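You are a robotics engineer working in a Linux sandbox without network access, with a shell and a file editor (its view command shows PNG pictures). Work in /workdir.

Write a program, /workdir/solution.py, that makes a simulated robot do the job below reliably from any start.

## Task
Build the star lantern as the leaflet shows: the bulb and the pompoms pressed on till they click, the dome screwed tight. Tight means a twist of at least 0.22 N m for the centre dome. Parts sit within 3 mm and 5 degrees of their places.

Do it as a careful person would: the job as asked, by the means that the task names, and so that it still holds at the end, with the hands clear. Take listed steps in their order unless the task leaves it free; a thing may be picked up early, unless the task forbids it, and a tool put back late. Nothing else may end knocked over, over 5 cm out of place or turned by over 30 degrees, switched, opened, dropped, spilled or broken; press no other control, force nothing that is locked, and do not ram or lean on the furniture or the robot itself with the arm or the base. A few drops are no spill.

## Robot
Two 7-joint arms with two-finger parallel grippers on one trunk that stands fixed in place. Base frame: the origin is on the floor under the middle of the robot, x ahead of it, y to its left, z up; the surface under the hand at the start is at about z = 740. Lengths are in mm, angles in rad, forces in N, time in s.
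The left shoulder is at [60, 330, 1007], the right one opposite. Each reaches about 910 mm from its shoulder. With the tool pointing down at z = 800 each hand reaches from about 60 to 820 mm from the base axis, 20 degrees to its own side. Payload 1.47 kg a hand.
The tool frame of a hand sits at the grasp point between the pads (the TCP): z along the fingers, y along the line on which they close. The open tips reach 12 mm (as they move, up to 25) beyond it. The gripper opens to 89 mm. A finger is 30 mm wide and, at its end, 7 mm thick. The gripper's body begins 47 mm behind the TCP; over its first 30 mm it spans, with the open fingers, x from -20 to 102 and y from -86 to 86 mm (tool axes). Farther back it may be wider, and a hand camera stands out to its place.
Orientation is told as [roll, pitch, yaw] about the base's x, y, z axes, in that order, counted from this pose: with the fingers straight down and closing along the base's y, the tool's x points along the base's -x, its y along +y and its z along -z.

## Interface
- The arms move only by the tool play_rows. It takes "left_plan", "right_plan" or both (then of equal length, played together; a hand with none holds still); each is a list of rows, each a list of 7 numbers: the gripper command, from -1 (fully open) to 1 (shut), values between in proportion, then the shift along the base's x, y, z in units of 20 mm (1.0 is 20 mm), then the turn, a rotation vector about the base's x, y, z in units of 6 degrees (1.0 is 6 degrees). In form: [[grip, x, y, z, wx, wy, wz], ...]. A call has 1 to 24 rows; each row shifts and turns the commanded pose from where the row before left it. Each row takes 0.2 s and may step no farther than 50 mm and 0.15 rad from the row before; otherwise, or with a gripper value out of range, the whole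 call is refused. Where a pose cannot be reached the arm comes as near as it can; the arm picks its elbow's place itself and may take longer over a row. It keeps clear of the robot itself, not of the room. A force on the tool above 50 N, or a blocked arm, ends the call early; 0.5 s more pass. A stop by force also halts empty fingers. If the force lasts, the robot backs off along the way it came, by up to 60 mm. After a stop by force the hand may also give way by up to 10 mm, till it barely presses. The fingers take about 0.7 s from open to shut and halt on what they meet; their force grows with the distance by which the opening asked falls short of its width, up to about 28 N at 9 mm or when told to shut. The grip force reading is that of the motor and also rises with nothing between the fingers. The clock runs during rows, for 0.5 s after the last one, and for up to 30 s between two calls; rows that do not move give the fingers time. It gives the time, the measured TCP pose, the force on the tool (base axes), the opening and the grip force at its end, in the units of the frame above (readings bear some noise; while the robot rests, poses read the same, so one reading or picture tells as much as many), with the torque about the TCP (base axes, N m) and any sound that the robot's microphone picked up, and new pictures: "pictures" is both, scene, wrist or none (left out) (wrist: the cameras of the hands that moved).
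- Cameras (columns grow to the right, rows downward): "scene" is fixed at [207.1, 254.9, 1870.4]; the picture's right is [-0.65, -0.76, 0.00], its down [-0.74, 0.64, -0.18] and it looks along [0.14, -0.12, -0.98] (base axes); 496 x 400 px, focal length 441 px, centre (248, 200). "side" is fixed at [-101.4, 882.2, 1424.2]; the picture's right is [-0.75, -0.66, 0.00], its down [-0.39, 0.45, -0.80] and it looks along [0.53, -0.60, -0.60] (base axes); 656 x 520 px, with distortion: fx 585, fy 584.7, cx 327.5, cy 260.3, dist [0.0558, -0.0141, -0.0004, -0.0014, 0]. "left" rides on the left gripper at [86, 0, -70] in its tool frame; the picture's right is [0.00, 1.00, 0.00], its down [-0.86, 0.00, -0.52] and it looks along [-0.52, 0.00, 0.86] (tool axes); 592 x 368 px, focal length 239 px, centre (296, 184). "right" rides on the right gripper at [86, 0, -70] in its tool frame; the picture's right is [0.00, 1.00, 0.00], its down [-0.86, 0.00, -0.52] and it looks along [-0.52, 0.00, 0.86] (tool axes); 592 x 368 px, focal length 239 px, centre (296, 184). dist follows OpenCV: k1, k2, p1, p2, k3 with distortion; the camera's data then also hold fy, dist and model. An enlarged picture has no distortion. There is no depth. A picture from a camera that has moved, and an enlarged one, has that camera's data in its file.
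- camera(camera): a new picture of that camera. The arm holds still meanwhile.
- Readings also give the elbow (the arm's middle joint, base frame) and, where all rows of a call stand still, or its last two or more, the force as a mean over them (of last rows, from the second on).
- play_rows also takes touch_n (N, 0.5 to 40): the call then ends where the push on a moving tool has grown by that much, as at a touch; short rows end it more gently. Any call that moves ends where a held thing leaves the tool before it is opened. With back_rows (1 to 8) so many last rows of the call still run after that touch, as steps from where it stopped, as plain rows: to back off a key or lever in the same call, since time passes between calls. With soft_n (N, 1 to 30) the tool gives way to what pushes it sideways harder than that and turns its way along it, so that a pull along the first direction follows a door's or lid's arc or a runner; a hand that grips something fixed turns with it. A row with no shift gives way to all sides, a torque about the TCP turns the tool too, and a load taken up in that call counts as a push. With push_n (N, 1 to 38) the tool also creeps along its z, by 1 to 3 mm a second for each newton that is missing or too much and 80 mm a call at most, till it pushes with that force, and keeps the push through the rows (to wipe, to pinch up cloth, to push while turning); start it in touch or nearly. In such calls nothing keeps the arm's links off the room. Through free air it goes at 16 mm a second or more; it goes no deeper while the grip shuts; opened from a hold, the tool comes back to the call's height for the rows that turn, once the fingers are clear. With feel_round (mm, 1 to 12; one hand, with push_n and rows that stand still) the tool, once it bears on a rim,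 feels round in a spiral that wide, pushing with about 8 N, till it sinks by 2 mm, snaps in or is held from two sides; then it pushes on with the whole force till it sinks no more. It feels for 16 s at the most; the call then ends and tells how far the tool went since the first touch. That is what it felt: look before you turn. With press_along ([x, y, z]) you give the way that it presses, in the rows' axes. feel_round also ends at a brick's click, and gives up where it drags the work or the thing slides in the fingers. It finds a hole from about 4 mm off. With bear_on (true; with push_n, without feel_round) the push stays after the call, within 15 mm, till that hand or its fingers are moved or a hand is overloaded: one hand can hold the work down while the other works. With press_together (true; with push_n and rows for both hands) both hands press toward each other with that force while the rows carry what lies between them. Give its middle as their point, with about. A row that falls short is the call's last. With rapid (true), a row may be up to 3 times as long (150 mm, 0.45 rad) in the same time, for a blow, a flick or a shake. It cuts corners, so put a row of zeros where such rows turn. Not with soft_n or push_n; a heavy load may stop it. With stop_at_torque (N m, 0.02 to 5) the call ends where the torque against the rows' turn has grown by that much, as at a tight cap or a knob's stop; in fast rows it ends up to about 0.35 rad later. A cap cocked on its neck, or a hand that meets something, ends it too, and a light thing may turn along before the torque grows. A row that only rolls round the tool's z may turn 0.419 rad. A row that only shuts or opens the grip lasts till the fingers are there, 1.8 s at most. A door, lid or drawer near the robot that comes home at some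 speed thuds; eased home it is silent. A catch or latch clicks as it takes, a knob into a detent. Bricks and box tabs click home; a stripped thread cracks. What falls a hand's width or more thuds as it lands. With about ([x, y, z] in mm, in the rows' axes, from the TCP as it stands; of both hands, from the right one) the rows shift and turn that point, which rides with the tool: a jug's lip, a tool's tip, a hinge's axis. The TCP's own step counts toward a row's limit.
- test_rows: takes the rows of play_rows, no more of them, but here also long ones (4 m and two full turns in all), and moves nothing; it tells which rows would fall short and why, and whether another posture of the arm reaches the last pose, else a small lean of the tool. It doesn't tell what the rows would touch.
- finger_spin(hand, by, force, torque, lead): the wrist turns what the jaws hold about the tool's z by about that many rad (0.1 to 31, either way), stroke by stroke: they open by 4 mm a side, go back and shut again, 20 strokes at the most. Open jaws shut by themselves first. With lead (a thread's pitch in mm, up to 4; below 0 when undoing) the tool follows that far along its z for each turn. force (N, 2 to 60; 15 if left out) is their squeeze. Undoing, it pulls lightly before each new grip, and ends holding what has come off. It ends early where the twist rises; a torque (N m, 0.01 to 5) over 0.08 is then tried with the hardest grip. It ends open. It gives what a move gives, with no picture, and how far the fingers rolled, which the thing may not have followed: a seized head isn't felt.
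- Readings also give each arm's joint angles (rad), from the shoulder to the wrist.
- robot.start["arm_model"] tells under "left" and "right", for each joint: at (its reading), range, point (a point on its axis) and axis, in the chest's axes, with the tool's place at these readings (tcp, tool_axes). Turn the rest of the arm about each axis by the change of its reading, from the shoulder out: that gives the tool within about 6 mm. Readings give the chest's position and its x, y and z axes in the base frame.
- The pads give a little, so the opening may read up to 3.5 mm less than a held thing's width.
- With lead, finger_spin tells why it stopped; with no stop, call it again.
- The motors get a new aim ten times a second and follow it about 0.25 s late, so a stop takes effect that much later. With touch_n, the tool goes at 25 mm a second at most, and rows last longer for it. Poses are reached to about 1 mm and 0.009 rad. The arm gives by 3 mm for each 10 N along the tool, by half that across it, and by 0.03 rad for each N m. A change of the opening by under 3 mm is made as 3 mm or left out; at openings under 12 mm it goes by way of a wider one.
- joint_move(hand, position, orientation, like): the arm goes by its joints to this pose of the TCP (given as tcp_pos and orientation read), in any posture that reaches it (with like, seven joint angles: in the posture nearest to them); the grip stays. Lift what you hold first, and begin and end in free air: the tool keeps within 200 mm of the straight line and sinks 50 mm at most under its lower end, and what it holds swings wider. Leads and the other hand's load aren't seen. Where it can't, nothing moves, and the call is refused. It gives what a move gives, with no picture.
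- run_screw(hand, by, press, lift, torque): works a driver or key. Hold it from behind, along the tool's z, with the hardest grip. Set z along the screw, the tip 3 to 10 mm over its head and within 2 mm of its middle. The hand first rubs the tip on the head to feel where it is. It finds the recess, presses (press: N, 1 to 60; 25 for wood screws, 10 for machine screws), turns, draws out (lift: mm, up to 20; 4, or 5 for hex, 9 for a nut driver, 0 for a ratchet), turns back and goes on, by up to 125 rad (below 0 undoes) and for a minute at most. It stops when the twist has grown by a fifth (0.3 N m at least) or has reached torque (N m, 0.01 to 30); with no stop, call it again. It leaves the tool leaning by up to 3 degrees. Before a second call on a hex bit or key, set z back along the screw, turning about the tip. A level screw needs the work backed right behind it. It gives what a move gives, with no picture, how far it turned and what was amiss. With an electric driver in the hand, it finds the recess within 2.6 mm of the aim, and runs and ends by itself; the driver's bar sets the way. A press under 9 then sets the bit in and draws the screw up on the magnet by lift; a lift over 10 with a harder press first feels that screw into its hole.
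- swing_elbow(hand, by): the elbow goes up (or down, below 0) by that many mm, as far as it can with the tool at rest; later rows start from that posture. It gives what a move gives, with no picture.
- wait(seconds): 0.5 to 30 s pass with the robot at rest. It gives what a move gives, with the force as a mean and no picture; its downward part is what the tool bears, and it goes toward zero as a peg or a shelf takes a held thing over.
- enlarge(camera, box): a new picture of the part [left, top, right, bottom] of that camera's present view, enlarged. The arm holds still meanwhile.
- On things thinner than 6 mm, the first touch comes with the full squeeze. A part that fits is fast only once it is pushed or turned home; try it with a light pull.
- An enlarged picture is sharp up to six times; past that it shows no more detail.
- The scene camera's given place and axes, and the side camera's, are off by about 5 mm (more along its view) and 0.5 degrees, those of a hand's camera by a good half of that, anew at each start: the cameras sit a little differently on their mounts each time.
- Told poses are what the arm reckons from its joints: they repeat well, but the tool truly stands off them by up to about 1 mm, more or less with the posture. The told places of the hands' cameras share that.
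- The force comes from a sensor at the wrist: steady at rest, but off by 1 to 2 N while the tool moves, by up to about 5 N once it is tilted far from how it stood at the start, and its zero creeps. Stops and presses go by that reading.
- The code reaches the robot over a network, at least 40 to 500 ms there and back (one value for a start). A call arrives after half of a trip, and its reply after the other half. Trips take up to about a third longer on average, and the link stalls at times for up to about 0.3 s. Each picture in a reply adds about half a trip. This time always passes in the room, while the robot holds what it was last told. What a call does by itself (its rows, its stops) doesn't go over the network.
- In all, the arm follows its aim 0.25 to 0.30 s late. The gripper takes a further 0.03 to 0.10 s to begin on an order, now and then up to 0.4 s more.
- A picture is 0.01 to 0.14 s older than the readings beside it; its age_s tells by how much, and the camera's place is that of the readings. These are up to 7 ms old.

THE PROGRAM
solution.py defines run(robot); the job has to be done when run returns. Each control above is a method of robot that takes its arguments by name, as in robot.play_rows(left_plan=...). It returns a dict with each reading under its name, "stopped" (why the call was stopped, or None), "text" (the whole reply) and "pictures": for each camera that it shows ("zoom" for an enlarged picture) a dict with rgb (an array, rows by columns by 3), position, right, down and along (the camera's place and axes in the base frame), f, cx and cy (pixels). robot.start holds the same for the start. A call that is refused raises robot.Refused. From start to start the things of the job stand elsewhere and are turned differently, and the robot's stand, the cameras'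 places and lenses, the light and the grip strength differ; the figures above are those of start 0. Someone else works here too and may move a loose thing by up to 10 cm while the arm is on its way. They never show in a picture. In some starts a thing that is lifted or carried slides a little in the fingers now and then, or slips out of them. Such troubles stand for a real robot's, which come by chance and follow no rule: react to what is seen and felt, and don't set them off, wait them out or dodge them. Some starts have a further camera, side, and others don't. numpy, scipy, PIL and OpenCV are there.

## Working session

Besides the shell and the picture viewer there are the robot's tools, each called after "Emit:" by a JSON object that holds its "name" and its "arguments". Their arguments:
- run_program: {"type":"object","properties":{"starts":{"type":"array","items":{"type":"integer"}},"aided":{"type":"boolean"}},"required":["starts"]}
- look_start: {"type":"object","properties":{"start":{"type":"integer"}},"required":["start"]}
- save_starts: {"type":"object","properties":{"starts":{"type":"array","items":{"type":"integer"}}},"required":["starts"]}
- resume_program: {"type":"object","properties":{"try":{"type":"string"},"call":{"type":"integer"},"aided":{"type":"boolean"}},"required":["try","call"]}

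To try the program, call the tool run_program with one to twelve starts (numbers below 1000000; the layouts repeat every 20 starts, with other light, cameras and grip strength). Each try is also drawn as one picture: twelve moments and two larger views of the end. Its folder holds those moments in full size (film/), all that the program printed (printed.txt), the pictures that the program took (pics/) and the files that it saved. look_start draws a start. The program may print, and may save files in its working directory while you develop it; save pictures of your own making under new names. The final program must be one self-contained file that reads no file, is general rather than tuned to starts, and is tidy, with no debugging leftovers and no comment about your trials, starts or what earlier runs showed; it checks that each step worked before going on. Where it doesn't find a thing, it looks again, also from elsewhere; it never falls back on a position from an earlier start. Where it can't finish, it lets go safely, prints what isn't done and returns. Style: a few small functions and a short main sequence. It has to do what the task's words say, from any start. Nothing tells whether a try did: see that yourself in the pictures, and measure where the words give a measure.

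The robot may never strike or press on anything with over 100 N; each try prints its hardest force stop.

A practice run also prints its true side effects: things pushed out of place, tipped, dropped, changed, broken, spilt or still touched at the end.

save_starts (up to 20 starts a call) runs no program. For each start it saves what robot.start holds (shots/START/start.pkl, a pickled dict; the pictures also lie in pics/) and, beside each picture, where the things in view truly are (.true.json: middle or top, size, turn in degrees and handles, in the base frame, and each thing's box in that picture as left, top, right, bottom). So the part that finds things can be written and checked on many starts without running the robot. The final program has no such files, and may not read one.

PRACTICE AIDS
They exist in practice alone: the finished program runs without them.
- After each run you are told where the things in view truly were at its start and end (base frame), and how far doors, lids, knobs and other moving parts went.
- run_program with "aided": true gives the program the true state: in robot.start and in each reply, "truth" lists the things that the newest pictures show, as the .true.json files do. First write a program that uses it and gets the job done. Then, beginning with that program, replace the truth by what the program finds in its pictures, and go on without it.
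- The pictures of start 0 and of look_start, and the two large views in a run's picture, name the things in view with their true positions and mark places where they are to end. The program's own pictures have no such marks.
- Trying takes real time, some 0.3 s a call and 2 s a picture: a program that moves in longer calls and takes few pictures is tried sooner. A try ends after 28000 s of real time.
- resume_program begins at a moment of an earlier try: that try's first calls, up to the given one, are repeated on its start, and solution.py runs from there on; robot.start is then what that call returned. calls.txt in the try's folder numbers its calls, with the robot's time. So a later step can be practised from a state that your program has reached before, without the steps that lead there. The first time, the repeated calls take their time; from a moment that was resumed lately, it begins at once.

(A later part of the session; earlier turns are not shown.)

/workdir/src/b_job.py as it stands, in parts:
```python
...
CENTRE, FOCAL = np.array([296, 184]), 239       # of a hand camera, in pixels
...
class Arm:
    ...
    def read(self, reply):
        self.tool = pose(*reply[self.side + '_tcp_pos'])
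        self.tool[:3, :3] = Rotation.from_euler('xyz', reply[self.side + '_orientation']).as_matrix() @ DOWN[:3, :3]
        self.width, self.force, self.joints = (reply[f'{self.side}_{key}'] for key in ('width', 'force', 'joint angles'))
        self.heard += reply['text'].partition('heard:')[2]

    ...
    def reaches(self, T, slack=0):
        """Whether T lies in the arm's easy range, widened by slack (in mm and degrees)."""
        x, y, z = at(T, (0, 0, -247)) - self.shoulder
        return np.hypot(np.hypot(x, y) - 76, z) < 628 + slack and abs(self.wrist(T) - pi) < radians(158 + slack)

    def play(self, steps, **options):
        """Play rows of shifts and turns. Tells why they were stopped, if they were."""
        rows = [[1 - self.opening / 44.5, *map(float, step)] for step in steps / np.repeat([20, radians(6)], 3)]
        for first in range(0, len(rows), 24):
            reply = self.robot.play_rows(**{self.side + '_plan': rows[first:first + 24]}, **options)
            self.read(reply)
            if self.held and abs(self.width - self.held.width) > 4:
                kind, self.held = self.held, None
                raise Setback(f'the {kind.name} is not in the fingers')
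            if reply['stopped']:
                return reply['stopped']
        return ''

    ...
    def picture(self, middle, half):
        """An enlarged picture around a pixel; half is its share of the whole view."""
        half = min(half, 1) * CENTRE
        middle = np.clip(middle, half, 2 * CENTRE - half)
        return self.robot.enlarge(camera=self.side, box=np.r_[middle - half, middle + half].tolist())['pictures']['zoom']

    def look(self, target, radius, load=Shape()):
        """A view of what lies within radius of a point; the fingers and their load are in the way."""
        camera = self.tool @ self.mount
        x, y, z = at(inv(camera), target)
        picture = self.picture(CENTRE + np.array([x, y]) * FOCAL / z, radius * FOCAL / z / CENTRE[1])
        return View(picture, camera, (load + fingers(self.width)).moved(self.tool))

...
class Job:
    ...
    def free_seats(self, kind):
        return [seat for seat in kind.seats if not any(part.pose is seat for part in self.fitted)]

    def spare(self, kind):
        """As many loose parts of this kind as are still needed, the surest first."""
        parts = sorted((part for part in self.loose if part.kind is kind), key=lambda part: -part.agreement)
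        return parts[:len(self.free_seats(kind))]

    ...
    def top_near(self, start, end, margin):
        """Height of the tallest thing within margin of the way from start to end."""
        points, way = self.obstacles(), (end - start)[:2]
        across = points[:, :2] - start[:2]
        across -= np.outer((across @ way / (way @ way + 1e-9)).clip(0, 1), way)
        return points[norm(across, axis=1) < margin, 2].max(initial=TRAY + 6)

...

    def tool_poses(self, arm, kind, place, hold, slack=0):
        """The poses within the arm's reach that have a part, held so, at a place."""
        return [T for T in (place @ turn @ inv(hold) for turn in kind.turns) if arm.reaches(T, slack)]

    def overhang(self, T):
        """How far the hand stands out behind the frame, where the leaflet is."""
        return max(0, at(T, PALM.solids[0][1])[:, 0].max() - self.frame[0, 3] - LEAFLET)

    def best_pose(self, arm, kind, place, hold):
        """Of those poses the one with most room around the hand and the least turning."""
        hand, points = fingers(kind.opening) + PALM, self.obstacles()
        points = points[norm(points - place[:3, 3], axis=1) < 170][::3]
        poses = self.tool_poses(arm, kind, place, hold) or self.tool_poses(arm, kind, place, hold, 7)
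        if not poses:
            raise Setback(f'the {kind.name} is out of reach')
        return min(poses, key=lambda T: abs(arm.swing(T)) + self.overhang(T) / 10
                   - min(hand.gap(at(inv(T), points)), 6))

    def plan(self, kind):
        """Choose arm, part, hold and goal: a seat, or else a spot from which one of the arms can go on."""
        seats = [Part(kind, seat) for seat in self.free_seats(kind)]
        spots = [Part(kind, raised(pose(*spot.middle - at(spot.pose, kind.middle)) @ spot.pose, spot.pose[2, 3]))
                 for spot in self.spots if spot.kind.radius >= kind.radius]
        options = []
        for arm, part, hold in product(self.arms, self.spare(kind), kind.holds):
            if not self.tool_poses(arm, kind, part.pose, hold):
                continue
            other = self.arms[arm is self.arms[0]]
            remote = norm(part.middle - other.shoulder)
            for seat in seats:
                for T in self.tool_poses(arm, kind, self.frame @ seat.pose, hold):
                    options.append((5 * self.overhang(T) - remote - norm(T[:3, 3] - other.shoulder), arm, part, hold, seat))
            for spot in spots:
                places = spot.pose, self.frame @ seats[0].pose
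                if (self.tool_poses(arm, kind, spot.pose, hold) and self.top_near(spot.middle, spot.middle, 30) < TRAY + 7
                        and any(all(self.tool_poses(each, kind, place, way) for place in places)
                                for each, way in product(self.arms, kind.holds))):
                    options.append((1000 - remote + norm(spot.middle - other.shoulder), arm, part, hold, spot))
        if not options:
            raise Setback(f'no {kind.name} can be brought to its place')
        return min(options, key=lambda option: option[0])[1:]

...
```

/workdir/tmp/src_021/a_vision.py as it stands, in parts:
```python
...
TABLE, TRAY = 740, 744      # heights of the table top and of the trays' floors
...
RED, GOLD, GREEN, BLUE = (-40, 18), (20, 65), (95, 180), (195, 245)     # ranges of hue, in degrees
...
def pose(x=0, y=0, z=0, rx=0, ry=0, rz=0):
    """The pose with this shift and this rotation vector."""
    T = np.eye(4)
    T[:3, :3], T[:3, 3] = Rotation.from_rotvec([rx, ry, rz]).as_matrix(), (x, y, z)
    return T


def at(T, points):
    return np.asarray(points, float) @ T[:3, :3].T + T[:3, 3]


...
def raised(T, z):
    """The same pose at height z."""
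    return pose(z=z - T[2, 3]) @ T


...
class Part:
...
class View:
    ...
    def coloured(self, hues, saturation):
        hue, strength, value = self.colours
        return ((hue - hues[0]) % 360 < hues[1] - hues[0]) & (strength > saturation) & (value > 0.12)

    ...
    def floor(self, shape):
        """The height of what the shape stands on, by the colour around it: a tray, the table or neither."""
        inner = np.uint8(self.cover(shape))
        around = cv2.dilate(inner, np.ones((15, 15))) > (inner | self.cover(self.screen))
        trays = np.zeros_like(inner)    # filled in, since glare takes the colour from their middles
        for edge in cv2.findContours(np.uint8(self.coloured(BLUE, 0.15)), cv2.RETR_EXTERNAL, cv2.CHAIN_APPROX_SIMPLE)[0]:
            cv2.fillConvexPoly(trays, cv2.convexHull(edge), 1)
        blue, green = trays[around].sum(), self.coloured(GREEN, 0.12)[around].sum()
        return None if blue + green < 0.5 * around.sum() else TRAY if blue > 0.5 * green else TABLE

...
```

```bash
cd /workdir && (cd dev; python3 plan.py > ../tmp/plan_before.txt) && python3 - <<'E'
import re
p='src/b_job.py'; s=open(p).read()
def rep(a,b):
    global s
    assert s.count(a)==1,a
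    s=s.replace(a,b)
rep('''        self.width, self.force, self.joints = (reply[f'{self.side}_{key}'] for key in ('width', 'force', 'joint angles'))
''','''        self.width, self.force = reply[self.side + '_width'], reply[self.side + '_force']
        self.joints = reply[self.side + '_joint angles']
''')
rep('''        picture = self.picture(CENTRE + np.array([x, y]) * FOCAL / z, radius * FOCAL / z / CENTRE[1])
''','''        picture = self.picture(CENTRE + np.array([x, y]) * FOCAL / z, radius * FOCAL / z / CENTRE[1])
''')
rep('''        return self.robot.enlarge(camera=self.side, box=np.r_[middle - half, middle + half].tolist())['pictures']['zoom']
''','''        reply = self.robot.enlarge(camera=self.side, box=np.r_[middle - half, middle + half].tolist())
        return reply['pictures']['zoom']
''')
rep('''    def tool_poses(self, arm, kind, place, hold, slack=0):
        """The poses within the arm's reach that have a part, held so, at a place."""
        return [T for T in (place @ turn @ inv(hold) for turn in kind.turns) if arm.reaches(T, slack)]

''','')
rep('''    def play(self, steps, **options):''','''    def poses(self, kind, place, hold, slack=0):
        """The tool's poses within reach that have a part, held so, at a place."""
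        return [T for T in (place @ turn @ inv(hold) for turn in kind.turns) if self.reaches(T, slack)]

    def play(self, steps, **options):''')
rep('"""Of those poses the one with most room around the hand and the least turning."""','"""Of the tool\'s poses for this, the one with most room around the hand and the least turning."""')
rep('self.tool_poses(arm, kind, place, hold) or self.tool_poses(arm, kind, place, hold, 7)','arm.poses(kind, place, hold) or arm.poses(kind, place, hold, 7)')
a=s.index('    def plan(self, kind):'); b=s.index('        if not options:')
s=s[:a]+'''    def relay_spots(self, kind):
        """The emptied spots from which one of the arms could bring such a part to a seat."""
        seat = self.frame @ self.free_seats(kind)[0]
        for spot in self.spots:
            place = raised(pose(*spot.middle - at(spot.pose, kind.middle)) @ spot.pose, spot.pose[2, 3])
            roomy = spot.kind.radius >= kind.radius and self.top_near(spot.middle, spot.middle, 30) < TRAY + 7
            if roomy and any(arm.poses(kind, place, hold) and arm.poses(kind, seat, hold)
                             for arm, hold in product(self.arms, kind.holds)):
                yield Part(kind, place)

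    def plan(self, kind):
        """Choose arm, part, hold and goal (a seat, or else a relay spot). What suits the other arm least goes first."""
        spots, options = list(self.relay_spots(kind)), []
        for (arm, other), part, hold in product((self.arms, self.arms[::-1]), self.spare(kind), kind.holds):
            if not arm.poses(kind, part.pose, hold):
                continue
            remote = norm(part.middle - other.shoulder)
            for seat in self.free_seats(kind):
                for T in arm.poses(kind, self.frame @ seat, hold):
                    cost = 5 * self.overhang(T) - remote - norm(T[:3, 3] - other.shoulder)
                    options.append((cost, arm, part, hold, Part(kind, seat)))
            for spot in spots:
                if arm.poses(kind, spot.pose, hold):
                    options.append((1000 - remote + norm(spot.middle - other.shoulder), arm, part, hold, spot))
'''+s[b:]
open(p,'w').write(s)
p='src/a_vision.py'; s=open(p).read()
rep('''        for edge in cv2.findContours(np.uint8(self.coloured(BLUE, 0.15)), cv2.RETR_EXTERNAL, cv2.CHAIN_APPROX_SIMPLE)[0]:
''','''        edges, _ = cv2.findContours(np.uint8(self.coloured(BLUE, 0.15)), cv2.RETR_EXTERNAL, cv2.CHAIN_APPROX_SIMPLE)
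        for edge in edges:
''')
open(p,'w').write(s)
E
./build.sh; awk 'length>120{print FILENAME": "FNR": "length}' solution.py; grep -n tool_poses solution.py; (cd dev; python3 plan.py | diff - ../tmp/plan_before.txt && echo same plans); python3 -m pyflakes solution.py 2>&1 | head; grep -n "open(\|imwrite\|pickle\|truth" solution.py; grep -n "#" solution.py | cut -c1-150
```

```text
914 ../dev/sol.py
same plans
python3.13: No module named pyflakes
17:TABLE, TRAY = 740, 744      # heights of the table top and of the trays' floors
18:TRAVEL = 870                # height of the TCP at which an empty hand clears the lantern
19:RED, GOLD, GREEN, BLUE = (-40, 18), (20, 65), (95, 180), (195, 245)     # ranges of hue, in degrees
22:# ---------------------------------------------------------------- geometry
155:# ---------------------------------------------------------------- the kit and the hand
157:DOWN = np.diag([-1.0, 1, -1, 1])    # the tool with its fingers down, closing along y
216:HOLDER = lathe((11, 0), (11, 8.5)) + rim(11, 0)     # in which the bulb stands on its tray
224:    hues: tuple             # range of a strong colour on it, in degrees; None for a pale thing
225:    seats: list             # its places on the frame
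226:    grip: tuple             # x and z of the TCP on the part; the fingers close along its x
227:    width: float            # opening that the fingers read when they hold it
228:    opening: float          # opening with which they come down over it
230:    sink: float = 0         # how far above its seat it stands when it is first felt
243:    agreement: float = 0    # share of its edges that showed where it was found
273:# ---------------------------------------------------------------- seeing
288:        self.edginess = np.float32(slopes / (slopes + 0.3))     # by direction of the edge
400:        trays = np.zeros_like(inner)    # filled in, since glare takes the colour from their middles
443:# ---------------------------------------------------------------- moving
445:CENTRE, FOCAL = np.array([296, 184]), 239       # of a hand camera, in pixels
446:LEAFLET = 150                                   # the leaflet stands at least this far behind the frame's hub
447:SIDES = (0, 210), (1.6, 260), (4.7, 260), (3.1, 300)    # headings and radii of the views over the table
506:        if options:     # a touch is measured from the start of its call, so there must be only one
584:# ---------------------------------------------------------------- building
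589:        self.frame = pose(490, 200, TABLE)      # pose of the frame; until it is found, the middle of the search
590:        self.fitted = []        # parts on it, with poses in its own frame
591:        self.loose = []         # parts that were seen lying about
592:        self.spots = []         # where parts lay before they were taken
```

```bash
cd /workdir && cp -r src tmp/src_023 && md5sum solution.py
```

```text
a626ce1c6b8b55d21e031678bd9600bd  solution.py
```

Emit:
{"name": "run_program", "arguments": {"starts": [100,101,103,107,108,110,112,113,115,116,118,119], "aided": false}}

```text
start 100: the program ran to its end; ended at 757 s after 348 calls; force stops 0; side effects: none; picture: runs/023_start100/film.png
truly, at the start (base frame, mm): lantern frame middle [500.0, 225.0, 768.0], turned -89.0 degrees; star point middle [359.0, 618.0, 757.0], turned -9.0 degrees; ring arc middle [362.0, -42.0, 752.0], turned -5.0 degrees; star point middle [357.0, 531.0, 757.0], turned -5.0 degrees; ring arc middle [418.0, -46.0, 752.0], turned -5.0 degrees; star point middle [356.0, 444.0, 757.0], turned -1.0 degrees; ring arc middle [474.0, -50.0, 752.0], turned -5.0 degrees; star point middle [459.0, 620.0, 757.0], turned 3.0 degrees; ring arc middle [529.0, -55.0, 752.0], turned -5.0 degrees; star point middle [457.0, 533.0, 757.0], turned 7.0 degrees; ring arc middle [585.0, -59.0, 752.0], turned -5.0 degrees; halo disc middle [558.0, 584.0, 751.0], turned -91.0 degrees; pompom middle [349.0, -169.0, 756.0], turned -95.0 degrees; pompom middle [407.0, -174.0, 756.0], turned -95.0 degrees; pompom middle [465.0, -178.0, 756.0], turned -95.0 degrees; pompom middle [522.0, -183.0, 756.0], turned -95.0 degrees
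truly, at the end (base frame, mm): lantern frame middle [506.0, 224.0, 768.0], turned -93.0 degrees; star point middle [574.0, 221.0, 758.0], turned -3.0 degrees; ring arc middle [458.0, 115.0, 753.0], turned -111.0 degrees; star point middle [518.0, 152.0, 758.0], turned -75.0 degrees; ring arc middle [382.0, 229.0, 753.0], turned 178.0 degrees; star point middle [436.0, 183.0, 758.0], turned -147.0 degrees; ring arc middle [590.0, 151.0, 753.0], turned -38.0 degrees; star point middle [525.0, 295.0, 758.0], turned 69.0 degrees; ring arc middle [596.0, 289.0, 753.0], turned 33.0 degrees; star point middle [439.0, 271.0, 758.0], turned 141.0 degrees; ring arc middle [467.0, 337.0, 753.0], turned 105.0 degrees; halo disc middle [499.0, 224.0, 778.0], turned -93.0 degrees; pompom middle [394.0, 155.0, 773.0], turned -30.0 degrees; pompom middle [623.0, 219.0, 773.0], turned 114.0 degrees; pompom middle [401.0, 302.0, 773.0], turned -133.0 degrees; pompom middle [542.0, 341.0, 773.0], turned -160.0 degrees
The lantern is built.

start 101: the program ran to its end; ended at 864 s after 386 calls; force stops 0; side effects: none; picture: runs/023_start101/film.png
truly, at the start (base frame, mm): lantern frame middle [611.0, 157.0, 768.0], turned -90.0 degrees; star point middle [449.0, 575.0, 757.0], turned 0.0 degrees; ring arc middle [449.0, -98.0, 752.0], turned 1.0 degrees; star point middle [461.0, 489.0, 757.0], turned 4.0 degrees; ring arc middle [505.0, -97.0, 752.0], turned 1.0 degrees; star point middle [472.0, 403.0, 757.0], turned 8.0 degrees; ring arc middle [561.0, -97.0, 752.0], turned 1.0 degrees; star point middle [548.0, 591.0, 757.0], turned 12.0 degrees; ring arc middle [617.0, -96.0, 752.0], turned 1.0 degrees; star point middle [559.0, 505.0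, 757.0], turned 16.0 degrees; ring arc middle [673.0, -96.0, 752.0], turned 1.0 degrees; halo disc middle [651.0, 571.0, 751.0], turned -82.0 degrees; pompom middle [447.0, -226.0, 756.0], turned -89.0 degrees; pompom middle [505.0, -225.0, 756.0], turned -89.0 degrees; pompom middle [563.0, -225.0, 756.0], turned -89.0 degrees; pompom middle [621.0, -224.0, 756.0], turned -89.0 degrees
truly, at the end (base frame, mm): lantern frame middle [598.0, 151.0, 768.0], turned -93.0 degrees; star point middle [666.0, 147.0, 758.0], turned -3.0 degrees; ring arc middle [682.0, 78.0, 753.0], turned -39.0 degrees; star point middle [610.0, 78.0, 758.0], turned -75.0 degrees; ring arc middle [688.0, 215.0, 753.0], turned 33.0 degrees; star point middle [527.0, 110.0, 758.0], turned -147.0 degrees; ring arc middle [560.0, 264.0, 753.0], turned 105.0 degrees; star point middle [617.0, 222.0, 758.0], turned 69.0 degrees; ring arc middle [473.0, 157.0, 753.0], turned 177.0 degrees; star point middle [532.0, 199.0, 758.0], turned 141.0 degrees; ring arc middle [549.0, 42.0, 753.0], turned -111.0 degrees; halo disc middle [590.0, 151.0, 778.0], turned -84.0 degrees; pompom middle [635.0, 268.0, 773.0], turned -50.0 degrees; pompom middle [715.0, 145.0, 773.0], turned 73.0 degrees; pompom middle [493.0, 230.0, 773.0], turned -158.0 degrees; pompom middle [486.0, 83.0, 773.0], turned -116.0 degrees
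The lantern is built.

start 103: the program ran to its end; ended at 736 s after 342 calls; force stops 0; side effects: none; picture: runs/023_start103/film.png
truly, at the start (base frame, mm): lantern frame middle [485.0, 229.0, 768.0], turned -93.0 degrees; star point middle [367.0, 646.0, 757.0], turned -16.0 degrees; ring arc middle [357.0, -50.0, 752.0], turned 3.0 degrees; star point middle [355.0, 560.0, 757.0], turned -12.0 degrees; ring arc middle [412.0, -47.0, 752.0], turned 3.0 degrees; star point middle [342.0, 474.0, 757.0], turned -8.0 degrees; ring arc middle [468.0, -45.0, 752.0], turned 3.0 degrees; star point middle [466.0, 635.0, 757.0], turned -4.0 degrees; ring arc middle [524.0, -42.0, 752.0], turned 3.0 degrees; star point middle [454.0, 549.0, 757.0], turned 0.0 degrees; ring arc middle [580.0, -40.0, 752.0], turned 3.0 degrees; halo disc middle [560.0, 587.0, 751.0], turned -98.0 degrees; pompom middle [359.0, -178.0, 756.0], turned -87.0 degrees; pompom middle [417.0, -175.0, 756.0], turned -87.0 degrees; pompom middle [475.0, -172.0, 756.0], turned -87.0 degrees; pompom middle [533.0, -170.0, 756.0], turned -87.0 degrees
truly, at the end (base frame, mm): lantern frame middle [490.0, 225.0, 768.0], turned -94.0 degrees; star point middle [557.0, 220.0, 758.0], turned -4.0 degrees; ring arc middle [438.0, 117.0, 753.0], turned -112.0 degrees; star point middle [500.0, 152.0, 758.0], turned -76.0 degrees; ring arc middle [366.0, 234.0, 753.0], turned 176.0 degrees; star point middle [418.0, 186.0, 758.0], turned -148.0 degrees; ring arc middle [571.0, 150.0, 753.0], turned -40.0 degrees; star point middle [511.0, 295.0, 758.0], turned 68.0 degrees; ring arc middle [581.0, 287.0, 753.0], turned 32.0 degrees; star point middle [424.0, 274.0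, 758.0], turned 140.0 degrees; ring arc middle [454.0, 339.0, 753.0], turned 104.0 degrees; halo disc middle [482.0, 225.0, 778.0], turned -100.0 degrees; pompom middle [376.0, 160.0, 773.0], turned -56.0 degrees; pompom middle [607.0, 216.0, 773.0], turned 118.0 degrees; pompom middle [387.0, 306.0, 773.0], turned -128.0 degrees; pompom middle [530.0, 341.0, 773.0], turned -109.0 degrees
The lantern is built.

start 107: the program ran to its end; ended at 691 s after 342 calls; force stops 0; side effects: none; picture: runs/023_start107/film.png
truly, at the start (base frame, mm): lantern frame middle [420.0, 231.0, 768.0], turned -91.0 degrees; star point middle [317.0, 617.0, 757.0], turned 0.0 degrees; ring arc middle [314.0, -51.0, 752.0], turned -2.0 degrees; star point middle [330.0, 531.0, 757.0], turned 4.0 degrees; ring arc middle [370.0, -52.0, 752.0], turned -2.0 degrees; star point middle [342.0, 445.0, 757.0], turned 8.0 degrees; ring arc middle [426.0, -54.0, 752.0], turned -2.0 degrees; star point middle [416.0, 634.0, 757.0], turned 12.0 degrees; ring arc middle [482.0, -55.0, 752.0], turned -2.0 degrees; star point middle [428.0, 548.0, 757.0], turned 16.0 degrees; ring arc middle [538.0, -57.0, 752.0], turned -2.0 degrees; halo disc middle [519.0, 614.0, 751.0], turned -82.0 degrees; pompom middle [308.0, -179.0, 756.0], turned -92.0 degrees; pompom middle [366.0, -180.0, 756.0], turned -92.0 degrees; pompom middle [424.0, -182.0, 756.0], turned -92.0 degrees; pompom middle [482.0, -183.0, 756.0], turned -92.0 degrees
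truly, at the end (base frame, mm): lantern frame middle [426.0, 226.0, 768.0], turned -91.0 degrees; star point middle [494.0, 225.0, 758.0], turned -1.0 degrees; ring arc middle [380.0, 116.0, 753.0], turned -109.0 degrees; star point middle [440.0, 154.0, 758.0], turned -73.0 degrees; ring arc middle [511.0, 155.0, 753.0], turned -37.0 degrees; star point middle [357.0, 183.0, 758.0], turned -145.0 degrees; ring arc middle [302.0, 229.0, 753.0], turned 179.0 degrees; star point middle [444.0, 298.0, 758.0], turned 71.0 degrees; ring arc middle [514.0, 293.0, 753.0], turned 35.0 degrees; star point middle [358.0, 272.0, 758.0], turned 143.0 degrees; ring arc middle [385.0, 338.0, 753.0], turned 107.0 degrees; halo disc middle [418.0, 226.0, 778.0], turned -83.0 degrees; pompom middle [316.0, 155.0, 773.0], turned -57.0 degrees; pompom middle [543.0, 223.0, 773.0], turned 147.0 degrees; pompom middle [319.0, 302.0, 773.0], turned -159.0 degrees; pompom middle [460.0, 344.0, 773.0], turned -111.0 degrees
The lantern is built.

start 108: the program ran to its end; ended at 754 s after 381 calls; force stops 0; side effects: none; picture: runs/023_start108/film.png
truly, at the start (base frame, mm): lantern frame middle [566.0, 117.0, 768.0], turned -98.0 degrees; star point middle [420.0, 517.0, 757.0], turned -1.0 degrees; ring arc middle [404.0, -158.0, 752.0], turned 2.0 degrees; star point middle [430.0, 430.0, 757.0], turned 3.0 degrees; ring arc middle [460.0, -156.0, 752.0], turned 2.0 degrees; star point middle [441.0, 344.0, 757.0], turned 7.0 degrees; ring arc middle [516.0, -155.0, 752.0], turned 2.0 degrees; star point middle [519.0, 532.0, 757.0], turned 11.0 degrees; ring arc middle [572.0, -153.0, 752.0], turned 2.0 degrees; star point middle [529.0,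 446.0, 757.0], turned 15.0 degrees; ring arc middle [628.0, -151.0, 752.0], turned 2.0 degrees; halo disc middle [621.0, 510.0, 751.0], turned -83.0 degrees; pompom middle [405.0, -286.0, 756.0], turned -88.0 degrees; pompom middle [463.0, -284.0, 756.0], turned -88.0 degrees; pompom middle [521.0, -283.0, 756.0], turned -88.0 degrees; pompom middle [579.0, -281.0, 756.0], turned -88.0 degrees
truly, at the end (base frame, mm): lantern frame middle [568.0, 114.0, 768.0], turned -98.0 degrees; star point middle [635.0, 105.0, 758.0], turned -8.0 degrees; ring arc middle [645.0, 34.0, 753.0], turned -44.0 degrees; star point middle [574.0, 41.0, 758.0], turned -80.0 degrees; ring arc middle [664.0, 170.0, 753.0], turned 28.0 degrees; star point middle [495.0, 80.0, 758.0], turned -152.0 degrees; ring arc middle [540.0, 230.0, 753.0], turned 100.0 degrees; star point middle [594.0, 183.0, 758.0], turned 64.0 degrees; ring arc middle [445.0, 131.0, 753.0], turned 172.0 degrees; star point middle [506.0, 167.0, 758.0], turned 136.0 degrees; ring arc middle [510.0, 10.0, 753.0], turned -116.0 degrees; halo disc middle [561.0, 115.0, 778.0], turned -83.0 degrees; pompom middle [685.0, 98.0, 773.0], turned 69.0 degrees; pompom middle [615.0, 227.0, 773.0], turned -53.0 degrees; pompom middle [471.0, 201.0, 773.0], turned -132.0 degrees; pompom middle [450.0, 56.0, 773.0], turned -15.0 degrees
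The lantern is built.

start 110: the program ran to its end; ended at 819 s after 393 calls; force stops 0; side effects: none; picture: runs/023_start110/film.png
truly, at the start (base frame, mm): lantern frame middle [535.0, 150.0, 768.0], turned -98.0 degrees; star point middle [416.0, 554.0, 757.0], turned -7.0 degrees; ring arc middle [411.0, -173.0, 752.0], turned 10.0 degrees; star point middle [417.0, 468.0, 757.0], turned -3.0 degrees; ring arc middle [466.0, -164.0, 752.0], turned 10.0 degrees; star point middle [418.0, 381.0, 757.0], turned 1.0 degrees; ring arc middle [521.0, -154.0, 752.0], turned 10.0 degrees; star point middle [516.0, 559.0, 757.0], turned 5.0 degrees; ring arc middle [576.0, -144.0, 752.0], turned 10.0 degrees; star point middle [517.0, 472.0, 757.0], turned 9.0 degrees; ring arc middle [631.0, -134.0, 752.0], turned 10.0 degrees; halo disc middle [616.0, 526.0, 751.0], turned -89.0 degrees; pompom middle [430.0, -300.0, 756.0], turned -80.0 degrees; pompom middle [487.0, -290.0, 756.0], turned -80.0 degrees; pompom middle [545.0, -280.0, 756.0], turned -80.0 degrees; pompom middle [602.0, -270.0, 756.0], turned -80.0 degrees
truly, at the end (base frame, mm): lantern frame middle [545.0, 149.0, 768.0], turned -98.0 degrees; star point middle [613.0, 140.0, 758.0], turned -8.0 degrees; ring arc middle [422.0, 165.0, 753.0], turned 172.0 degrees; star point middle [552.0, 76.0, 758.0], turned -80.0 degrees; ring arc middle [622.0, 70.0, 753.0], turned -43.0 degrees; star point middle [472.0, 114.0, 758.0], turned -152.0 degrees; ring arc middle [640.0, 206.0, 753.0], turned 28.0 degrees; star point middle [571.0, 218.0, 758.0], turned 65.0 degrees; ring arc middle [517.0, 265.0, 753.0], turned 100.0 degrees; star point middle [483.0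, 202.0, 758.0], turned 136.0 degrees; ring arc middle [487.0, 45.0, 753.0], turned -116.0 degrees; halo disc middle [538.0, 150.0, 778.0], turned -82.0 degrees; pompom middle [662.0, 134.0, 773.0], turned 63.0 degrees; pompom middle [592.0, 263.0, 773.0], turned -60.0 degrees; pompom middle [447.0, 236.0, 773.0], turned -93.0 degrees; pompom middle [428.0, 91.0, 773.0], turned -7.0 degrees
the star point is not where it was
The lantern is built.

start 112: the program ran to its end; ended at 659 s after 342 calls; force stops 0; side effects: none; picture: runs/023_start112/film.png
truly, at the start (base frame, mm): lantern frame middle [462.0, 275.0, 768.0], turned -96.0 degrees; star point middle [377.0, 718.0, 757.0], turned -17.0 degrees; ring arc middle [351.0, 7.0, 752.0], turned -1.0 degrees; star point middle [364.0, 632.0, 757.0], turned -13.0 degrees; ring arc middle [407.0, 5.0, 752.0], turned -1.0 degrees; star point middle [351.0, 546.0, 757.0], turned -9.0 degrees; ring arc middle [463.0, 4.0, 752.0], turned -1.0 degrees; star point middle [477.0, 705.0, 757.0], turned -5.0 degrees; ring arc middle [519.0, 3.0, 752.0], turned -1.0 degrees; star point middle [463.0, 620.0, 757.0], turned -1.0 degrees; ring arc middle [575.0, 2.0, 752.0], turned -1.0 degrees; halo disc middle [570.0, 656.0, 751.0], turned -99.0 degrees; pompom middle [346.0, -121.0, 756.0], turned -91.0 degrees; pompom middle [404.0, -123.0, 756.0], turned -91.0 degrees; pompom middle [462.0, -124.0, 756.0], turned -91.0 degrees; pompom middle [520.0, -125.0, 756.0], turned -91.0 degrees
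truly, at the end (base frame, mm): lantern frame middle [464.0, 275.0, 768.0], turned -97.0 degrees; star point middle [532.0, 267.0, 758.0], turned -7.0 degrees; ring arc middle [407.0, 170.0, 753.0], turned -115.0 degrees; star point middle [471.0, 202.0, 758.0], turned -79.0 degrees; ring arc middle [341.0, 290.0, 753.0], turned 173.0 degrees; star point middle [391.0, 240.0, 758.0], turned -151.0 degrees; ring arc middle [542.0, 196.0, 753.0], turned -43.0 degrees; star point middle [489.0, 345.0, 758.0], turned 65.0 degrees; ring arc middle [559.0, 333.0, 753.0], turned 29.0 degrees; star point middle [401.0, 328.0, 758.0], turned 137.0 degrees; ring arc middle [434.0, 391.0, 753.0], turned 101.0 degrees; halo disc middle [456.0, 276.0, 778.0], turned -106.0 degrees; pompom middle [347.0, 215.0, 773.0], turned -122.0 degrees; pompom middle [481.0, 153.0, 773.0], turned -95.0 degrees; pompom middle [581.0, 261.0, 773.0], turned 22.0 degrees; pompom middle [365.0, 361.0, 773.0], turned -74.0 degrees
The lantern is built.

start 113: the program ran to its end; ended at 797 s after 360 calls; force stops 0; side effects: none; picture: runs/023_start113/film.png
truly, at the start (base frame, mm): lantern frame middle [565.0, 164.0, 768.0], turned -88.0 degrees; star point middle [443.0, 578.0, 757.0], turned -5.0 degrees; ring arc middle [447.0, -93.0, 752.0], turned -2.0 degrees; star point middle [448.0, 491.0, 757.0], turned -1.0 degrees; ring arc middle [503.0, -95.0, 752.0], turned -2.0 degrees; star point middle [453.0, 404.0, 757.0], turned 3.0 degrees; ring arc middle [559.0, -97.0, 752.0], turned -2.0 degrees; star point middle [543.0, 587.0, 757.0], turned 7.0 degrees; ring arc middle [615.0, -99.0, 752.0], turned -2.0 degrees; star point middle [548.0, 500.0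, 757.0], turned 11.0 degrees; ring arc middle [671.0, -101.0, 752.0], turned -2.0 degrees; halo disc middle [644.0, 558.0, 751.0], turned -87.0 degrees; pompom middle [440.0, -221.0, 756.0], turned -92.0 degrees; pompom middle [498.0, -223.0, 756.0], turned -92.0 degrees; pompom middle [556.0, -225.0, 756.0], turned -92.0 degrees; pompom middle [614.0, -227.0, 756.0], turned -92.0 degrees
truly, at the end (base frame, mm): lantern frame middle [571.0, 160.0, 768.0], turned -89.0 degrees; star point middle [639.0, 161.0, 758.0], turned 1.0 degrees; ring arc middle [659.0, 93.0, 753.0], turned -35.0 degrees; star point middle [587.0, 88.0, 758.0], turned -71.0 degrees; ring arc middle [657.0, 230.0, 753.0], turned 37.0 degrees; star point middle [503.0, 114.0, 758.0], turned -143.0 degrees; ring arc middle [526.0, 270.0, 753.0], turned 109.0 degrees; star point middle [586.0, 232.0, 758.0], turned 73.0 degrees; ring arc middle [446.0, 158.0, 753.0], turned -179.0 degrees; star point middle [502.0, 203.0, 758.0], turned 145.0 degrees; ring arc middle [529.0, 48.0, 753.0], turned -107.0 degrees; halo disc middle [563.0, 160.0, 778.0], turned -87.0 degrees; pompom middle [600.0, 279.0, 773.0], turned -79.0 degrees; pompom middle [688.0, 162.0, 773.0], turned -31.0 degrees; pompom middle [461.0, 232.0, 773.0], turned -97.0 degrees; pompom middle [463.0, 85.0, 773.0], turned -101.0 degrees
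The lantern is built.

start 115: the program ran to its end; ended at 856 s after 395 calls; force stops 0; side effects: none; picture: runs/023_start115/film.png
truly, at the start (base frame, mm): lantern frame middle [570.0, 139.0, 768.0], turned -87.0 degrees; star point middle [503.0, 562.0, 757.0], turned -17.0 degrees; ring arc middle [450.0, -137.0, 752.0], turned -7.0 degrees; star point middle [490.0, 476.0, 757.0], turned -13.0 degrees; ring arc middle [506.0, -144.0, 752.0], turned -7.0 degrees; star point middle [476.0, 391.0, 757.0], turned -9.0 degrees; ring arc middle [561.0, -150.0, 752.0], turned -7.0 degrees; star point middle [603.0, 550.0, 757.0], turned -5.0 degrees; ring arc middle [617.0, -157.0, 752.0], turned -7.0 degrees; star point middle [589.0, 464.0, 757.0], turned -1.0 degrees; ring arc middle [673.0, -164.0, 752.0], turned -7.0 degrees; halo disc middle [695.0, 500.0, 751.0], turned -99.0 degrees; pompom middle [432.0, -264.0, 756.0], turned -97.0 degrees; pompom middle [490.0, -271.0, 756.0], turned -97.0 degrees; pompom middle [547.0, -278.0, 756.0], turned -97.0 degrees; pompom middle [605.0, -284.0, 756.0], turned -97.0 degrees
truly, at the end (base frame, mm): lantern frame middle [573.0, 137.0, 768.0], turned -87.0 degrees; star point middle [640.0, 141.0, 758.0], turned 3.0 degrees; ring arc middle [523.0, 246.0, 753.0], turned 111.0 degrees; star point middle [592.0, 66.0, 758.0], turned -69.0 degrees; ring arc middle [663.0, 73.0, 753.0], turned -33.0 degrees; star point middle [507.0, 90.0, 758.0], turned -141.0 degrees; ring arc middle [656.0, 210.0, 753.0], turned 39.0 degrees; star point middle [585.0, 210.0, 758.0], turned 75.0 degrees; ring arc middle [448.0, 131.0, 753.0], turned -177.0 degrees; star point middle [501.0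, 178.0, 758.0], turned 147.0 degrees; ring arc middle [535.0, 24.0, 753.0], turned -105.0 degrees; halo disc middle [565.0, 136.0, 778.0], turned -96.0 degrees; pompom middle [597.0, 257.0, 773.0], turned -81.0 degrees; pompom middle [690.0, 143.0, 773.0], turned -48.0 degrees; pompom middle [460.0, 205.0, 773.0], turned -55.0 degrees; pompom middle [468.0, 58.0, 773.0], turned -118.0 degrees
the ring arc is not where it was
The lantern is built.

start 116: the program ran to its end; ended at 753 s after 368 calls; force stops 0; side effects: none; picture: runs/023_start116/film.png
truly, at the start (base frame, mm): lantern frame middle [514.0, 179.0, 768.0], turned -84.0 degrees; star point middle [435.0, 602.0, 757.0], turned -5.0 degrees; ring arc middle [413.0, -101.0, 752.0], turned -1.0 degrees; star point middle [440.0, 515.0, 757.0], turned -1.0 degrees; ring arc middle [469.0, -102.0, 752.0], turned -1.0 degrees; star point middle [445.0, 429.0, 757.0], turned 3.0 degrees; ring arc middle [525.0, -102.0, 752.0], turned -1.0 degrees; star point middle [535.0, 611.0, 757.0], turned 7.0 degrees; ring arc middle [581.0, -103.0, 752.0], turned -1.0 degrees; star point middle [540.0, 525.0, 757.0], turned 11.0 degrees; ring arc middle [637.0, -103.0, 752.0], turned -1.0 degrees; halo disc middle [636.0, 583.0, 751.0], turned -87.0 degrees; pompom middle [409.0, -229.0, 756.0], turned -91.0 degrees; pompom middle [467.0, -230.0, 756.0], turned -91.0 degrees; pompom middle [525.0, -230.0, 756.0], turned -91.0 degrees; pompom middle [583.0, -231.0, 756.0], turned -91.0 degrees
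truly, at the end (base frame, mm): lantern frame middle [521.0, 170.0, 768.0], turned -86.0 degrees; star point middle [589.0, 175.0, 758.0], turned 4.0 degrees; ring arc middle [397.0, 161.0, 753.0], turned -176.0 degrees; star point middle [542.0, 100.0, 758.0], turned -68.0 degrees; ring arc middle [613.0, 108.0, 753.0], turned -32.0 degrees; star point middle [456.0, 121.0, 758.0], turned -140.0 degrees; ring arc middle [469.0, 278.0, 753.0], turned 112.0 degrees; star point middle [532.0, 243.0, 758.0], turned 76.0 degrees; ring arc middle [602.0, 245.0, 753.0], turned 40.0 degrees; star point middle [450.0, 209.0, 758.0], turned 148.0 degrees; ring arc middle [486.0, 56.0, 753.0], turned -104.0 degrees; halo disc middle [513.0, 170.0, 778.0], turned -83.0 degrees; pompom middle [638.0, 179.0, 773.0], turned -26.0 degrees; pompom middle [543.0, 291.0, 773.0], turned -72.0 degrees; pompom middle [407.0, 235.0, 773.0], turned -33.0 degrees; pompom middle [561.0, 54.0, 773.0], turned -83.0 degrees
the pompom is not where it was
The lantern is built.

start 118: the program ran to its end; ended at 15 s after 9 calls; force stops 0; side effects: none; picture: runs/023_start118/film.png
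truly, at the start (base frame, mm): lantern frame middle [473.0, 151.0, 768.0], turned -86.0 degrees; star point middle [356.0, 545.0, 757.0], turned -5.0 degrees; ring arc middle [344.0, -155.0, 752.0], turned 4.0 degrees; star point middle [361.0, 458.0, 757.0], turned -1.0 degrees; ring arc middle [400.0, -150.0, 752.0], turned 4.0 degrees; star point middle [366.0, 372.0, 757.0], turned 3.0 degrees; ring arc middle [456.0, -146.0, 752.0], turned 4.0 degrees; star point middle [455.0, 554.0, 757.0], turned 7.0 degrees; ring arc middle [512.0, -142.0, 752.0], turned 4.0 degrees; star point middle [460.0, 467.0, 757.0], turned 11.0 degrees; ring arc middle [568.0, -138.0, 752.0], turned 4.0 degrees; halo disc middle [557.0, 526.0, 751.0], turned -87.0 degrees; pompom middle [351.0, -283.0, 756.0], turned -86.0 degrees; pompom middle [409.0, -278.0, 756.0], turned -86.0 degrees; pompom middle [467.0, -274.0, 756.0], turned -86.0 degrees; pompom middle [525.0, -269.0, 756.0], turned -86.0 degrees
truly, at the end (base frame, mm): lantern frame middle [473.0, 151.0, 768.0], turned -86.0 degrees; star point middle [356.0, 545.0, 757.0], turned -5.0 degrees; ring arc middle [344.0, -155.0, 752.0], turned 4.0 degrees; star point middle [361.0, 458.0, 757.0], turned -1.0 degrees; ring arc middle [400.0, -150.0, 752.0], turned 4.0 degrees; star point middle [366.0, 372.0, 757.0], turned 3.0 degrees; ring arc middle [456.0, -146.0, 752.0], turned 4.0 degrees; star point middle [455.0, 554.0, 757.0], turned 7.0 degrees; ring arc middle [512.0, -142.0, 752.0], turned 4.0 degrees; star point middle [460.0, 467.0, 757.0], turned 11.0 degrees; ring arc middle [568.0, -138.0, 752.0], turned 4.0 degrees; halo disc middle [557.0, 526.0, 751.0], turned -87.0 degrees; pompom middle [351.0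, -283.0, 756.0], turned -86.0 degrees; pompom middle [409.0, -278.0, 756.0], turned -86.0 degrees; pompom middle [467.0, -274.0, 756.0], turned -86.0 degrees; pompom middle [525.0, -269.0, 756.0], turned -86.0 degrees
the right arm did not get through
the right arm did not get through
the right arm did not get through
the right arm did not get through
the right arm did not get through
the right arm did not get through
Not fitted: 1 x bulb, 5 x star point, 1 x halo disc, 1 x dome, 5 x ring arc, 5 x pompom

start 119: the program ran to its end; ended at 822 s after 374 calls; force stops 0; side effects: none; picture: runs/023_start119/film.png
truly, at the start (base frame, mm): lantern frame middle [563.0, 185.0, 768.0], turned -96.0 degrees; star point middle [453.0, 603.0, 757.0], turned -13.0 degrees; ring arc middle [398.0, -103.0, 752.0], turned 3.0 degrees; star point middle [445.0, 516.0, 757.0], turned -9.0 degrees; ring arc middle [454.0, -100.0, 752.0], turned 3.0 degrees; star point middle [438.0, 430.0, 757.0], turned -5.0 degrees; ring arc middle [510.0, -97.0, 752.0], turned 3.0 degrees; star point middle [553.0, 598.0, 757.0], turned -1.0 degrees; ring arc middle [566.0, -94.0, 752.0], turned 3.0 degrees; star point middle [545.0, 511.0, 757.0], turned 3.0 degrees; ring arc middle [621.0, -90.0, 752.0], turned 3.0 degrees; halo disc middle [649.0, 555.0, 751.0], turned -95.0 degrees; pompom middle [402.0, -231.0, 756.0], turned -87.0 degrees; pompom middle [460.0, -228.0, 756.0], turned -87.0 degrees; pompom middle [518.0, -225.0, 756.0], turned -87.0 degrees; pompom middle [576.0, -221.0, 756.0], turned -87.0 degrees
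truly, at the end (base frame, mm): lantern frame middle [566.0, 183.0, 768.0], turned -99.0 degrees; star point middle [633.0, 173.0, 758.0], turned -9.0 degrees; ring arc middle [443.0, 202.0, 753.0], turned 171.0 degrees; star point middle [571.0, 110.0, 758.0], turned -81.0 degrees; ring arc middle [642.0, 102.0, 753.0], turned -45.0 degrees; star point middle [491.0, 150.0, 758.0], turned -153.0 degrees; ring arc middle [662.0, 238.0, 753.0], turned 27.0 degrees; star point middle [592.0, 251.0, 758.0], turned 63.0 degrees; ring arc middle [540.0, 300.0, 753.0], turned 99.0 degrees; star point middle [505.0, 237.0, 758.0], turned 135.0 degrees; ring arc middle [506.0, 80.0, 753.0], turned -117.0 degrees; halo disc middle [559.0, 184.0, 778.0], turned -103.0 degrees; pompom middle [470.0, 272.0, 773.0], turned -131.0 degrees; pompom middle [615.0, 296.0, 773.0], turned -50.0 degrees; pompom middle [682.0, 165.0, 773.0], turned 25.0 degrees; pompom middle [447.0, 127.0, 773.0], turned -61.0 degrees
the star point is not where it was
The lantern is built.
```

```bash
cd /workdir; cut -c1-600 runs/023_start118/calls.txt; ls runs/023_start118/*
```

```text
1 3.2 s play_rows
2 4.0 s play_rows
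3 4.8 s play_rows
4 5.6 s play_rows
5 6.4 s play_rows
6 7.2 s play_rows
7 12.6 s play_rows
8 13.8 s play_rows
9 14.6 s play_rows
runs/023_start118/calls.txt
runs/023_start118/film.png
runs/023_start118/printed.txt
runs/023_start118/solution.py

runs/023_start118/film:
00_0s.png
01_0s.png
02_6s.png
03_6s.png
04_6s.png
05_6s.png
06_13s.png
07_13s.png
08_13s.png
09_13s.png
10_15s.png
11_15s.png

runs/023_start118/pics:
000_left.json
000_left.png
000_right.json
000_right.png
000_scene.json
000_scene.png
000_side.json
000_side.png
```

View /workdir/runs/023_start118/film.png

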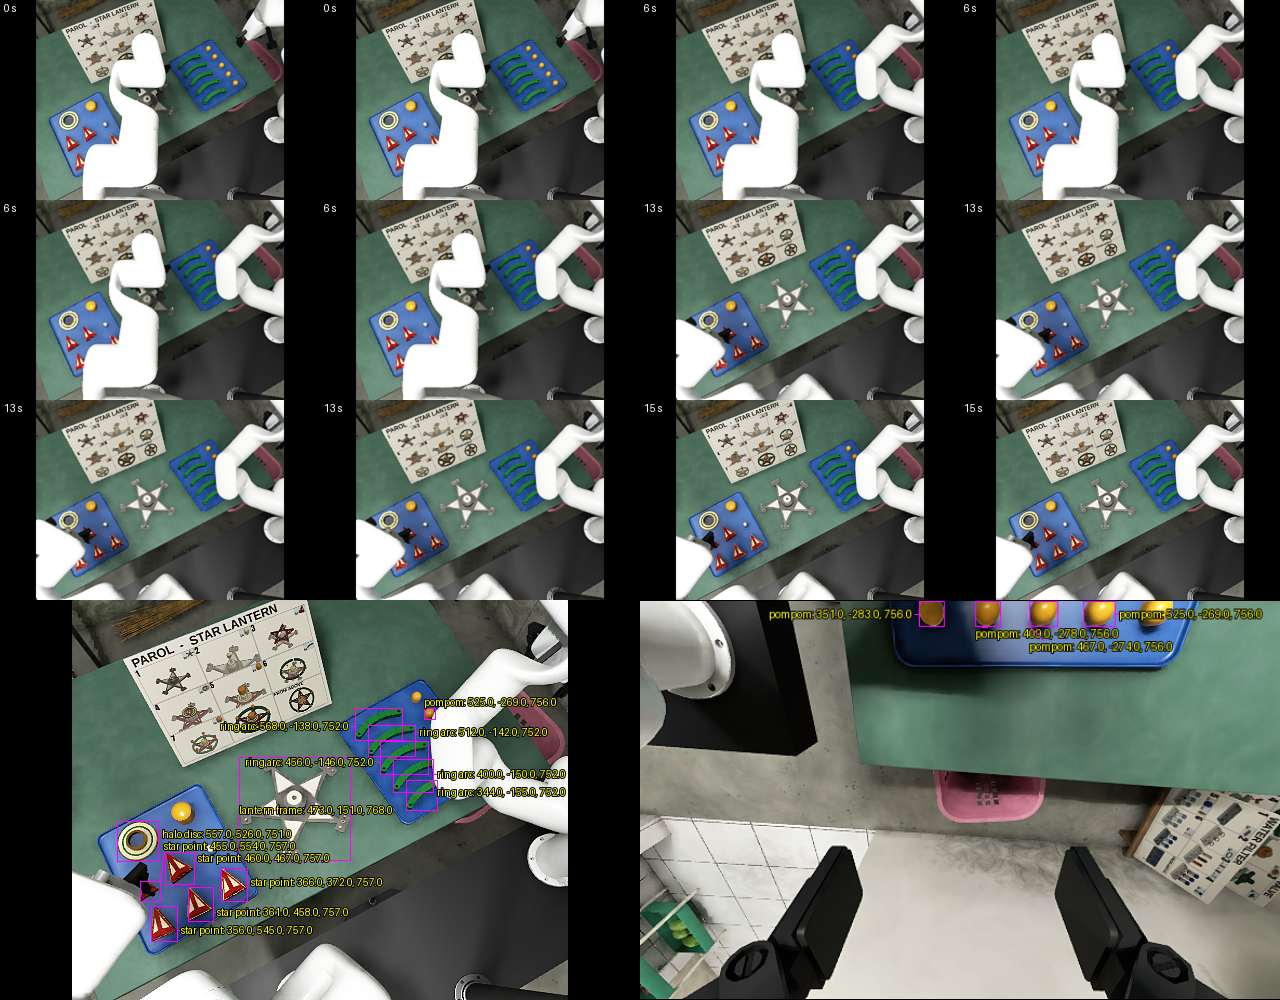

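Emit:
{"name": "save_starts", "arguments": {"starts": [118]}}

```text
shots/118: start.pkl, pics/000_scene.true.json, pics/000_right.true.json, pics/000_left.true.json, pics/000_side.true.json
```

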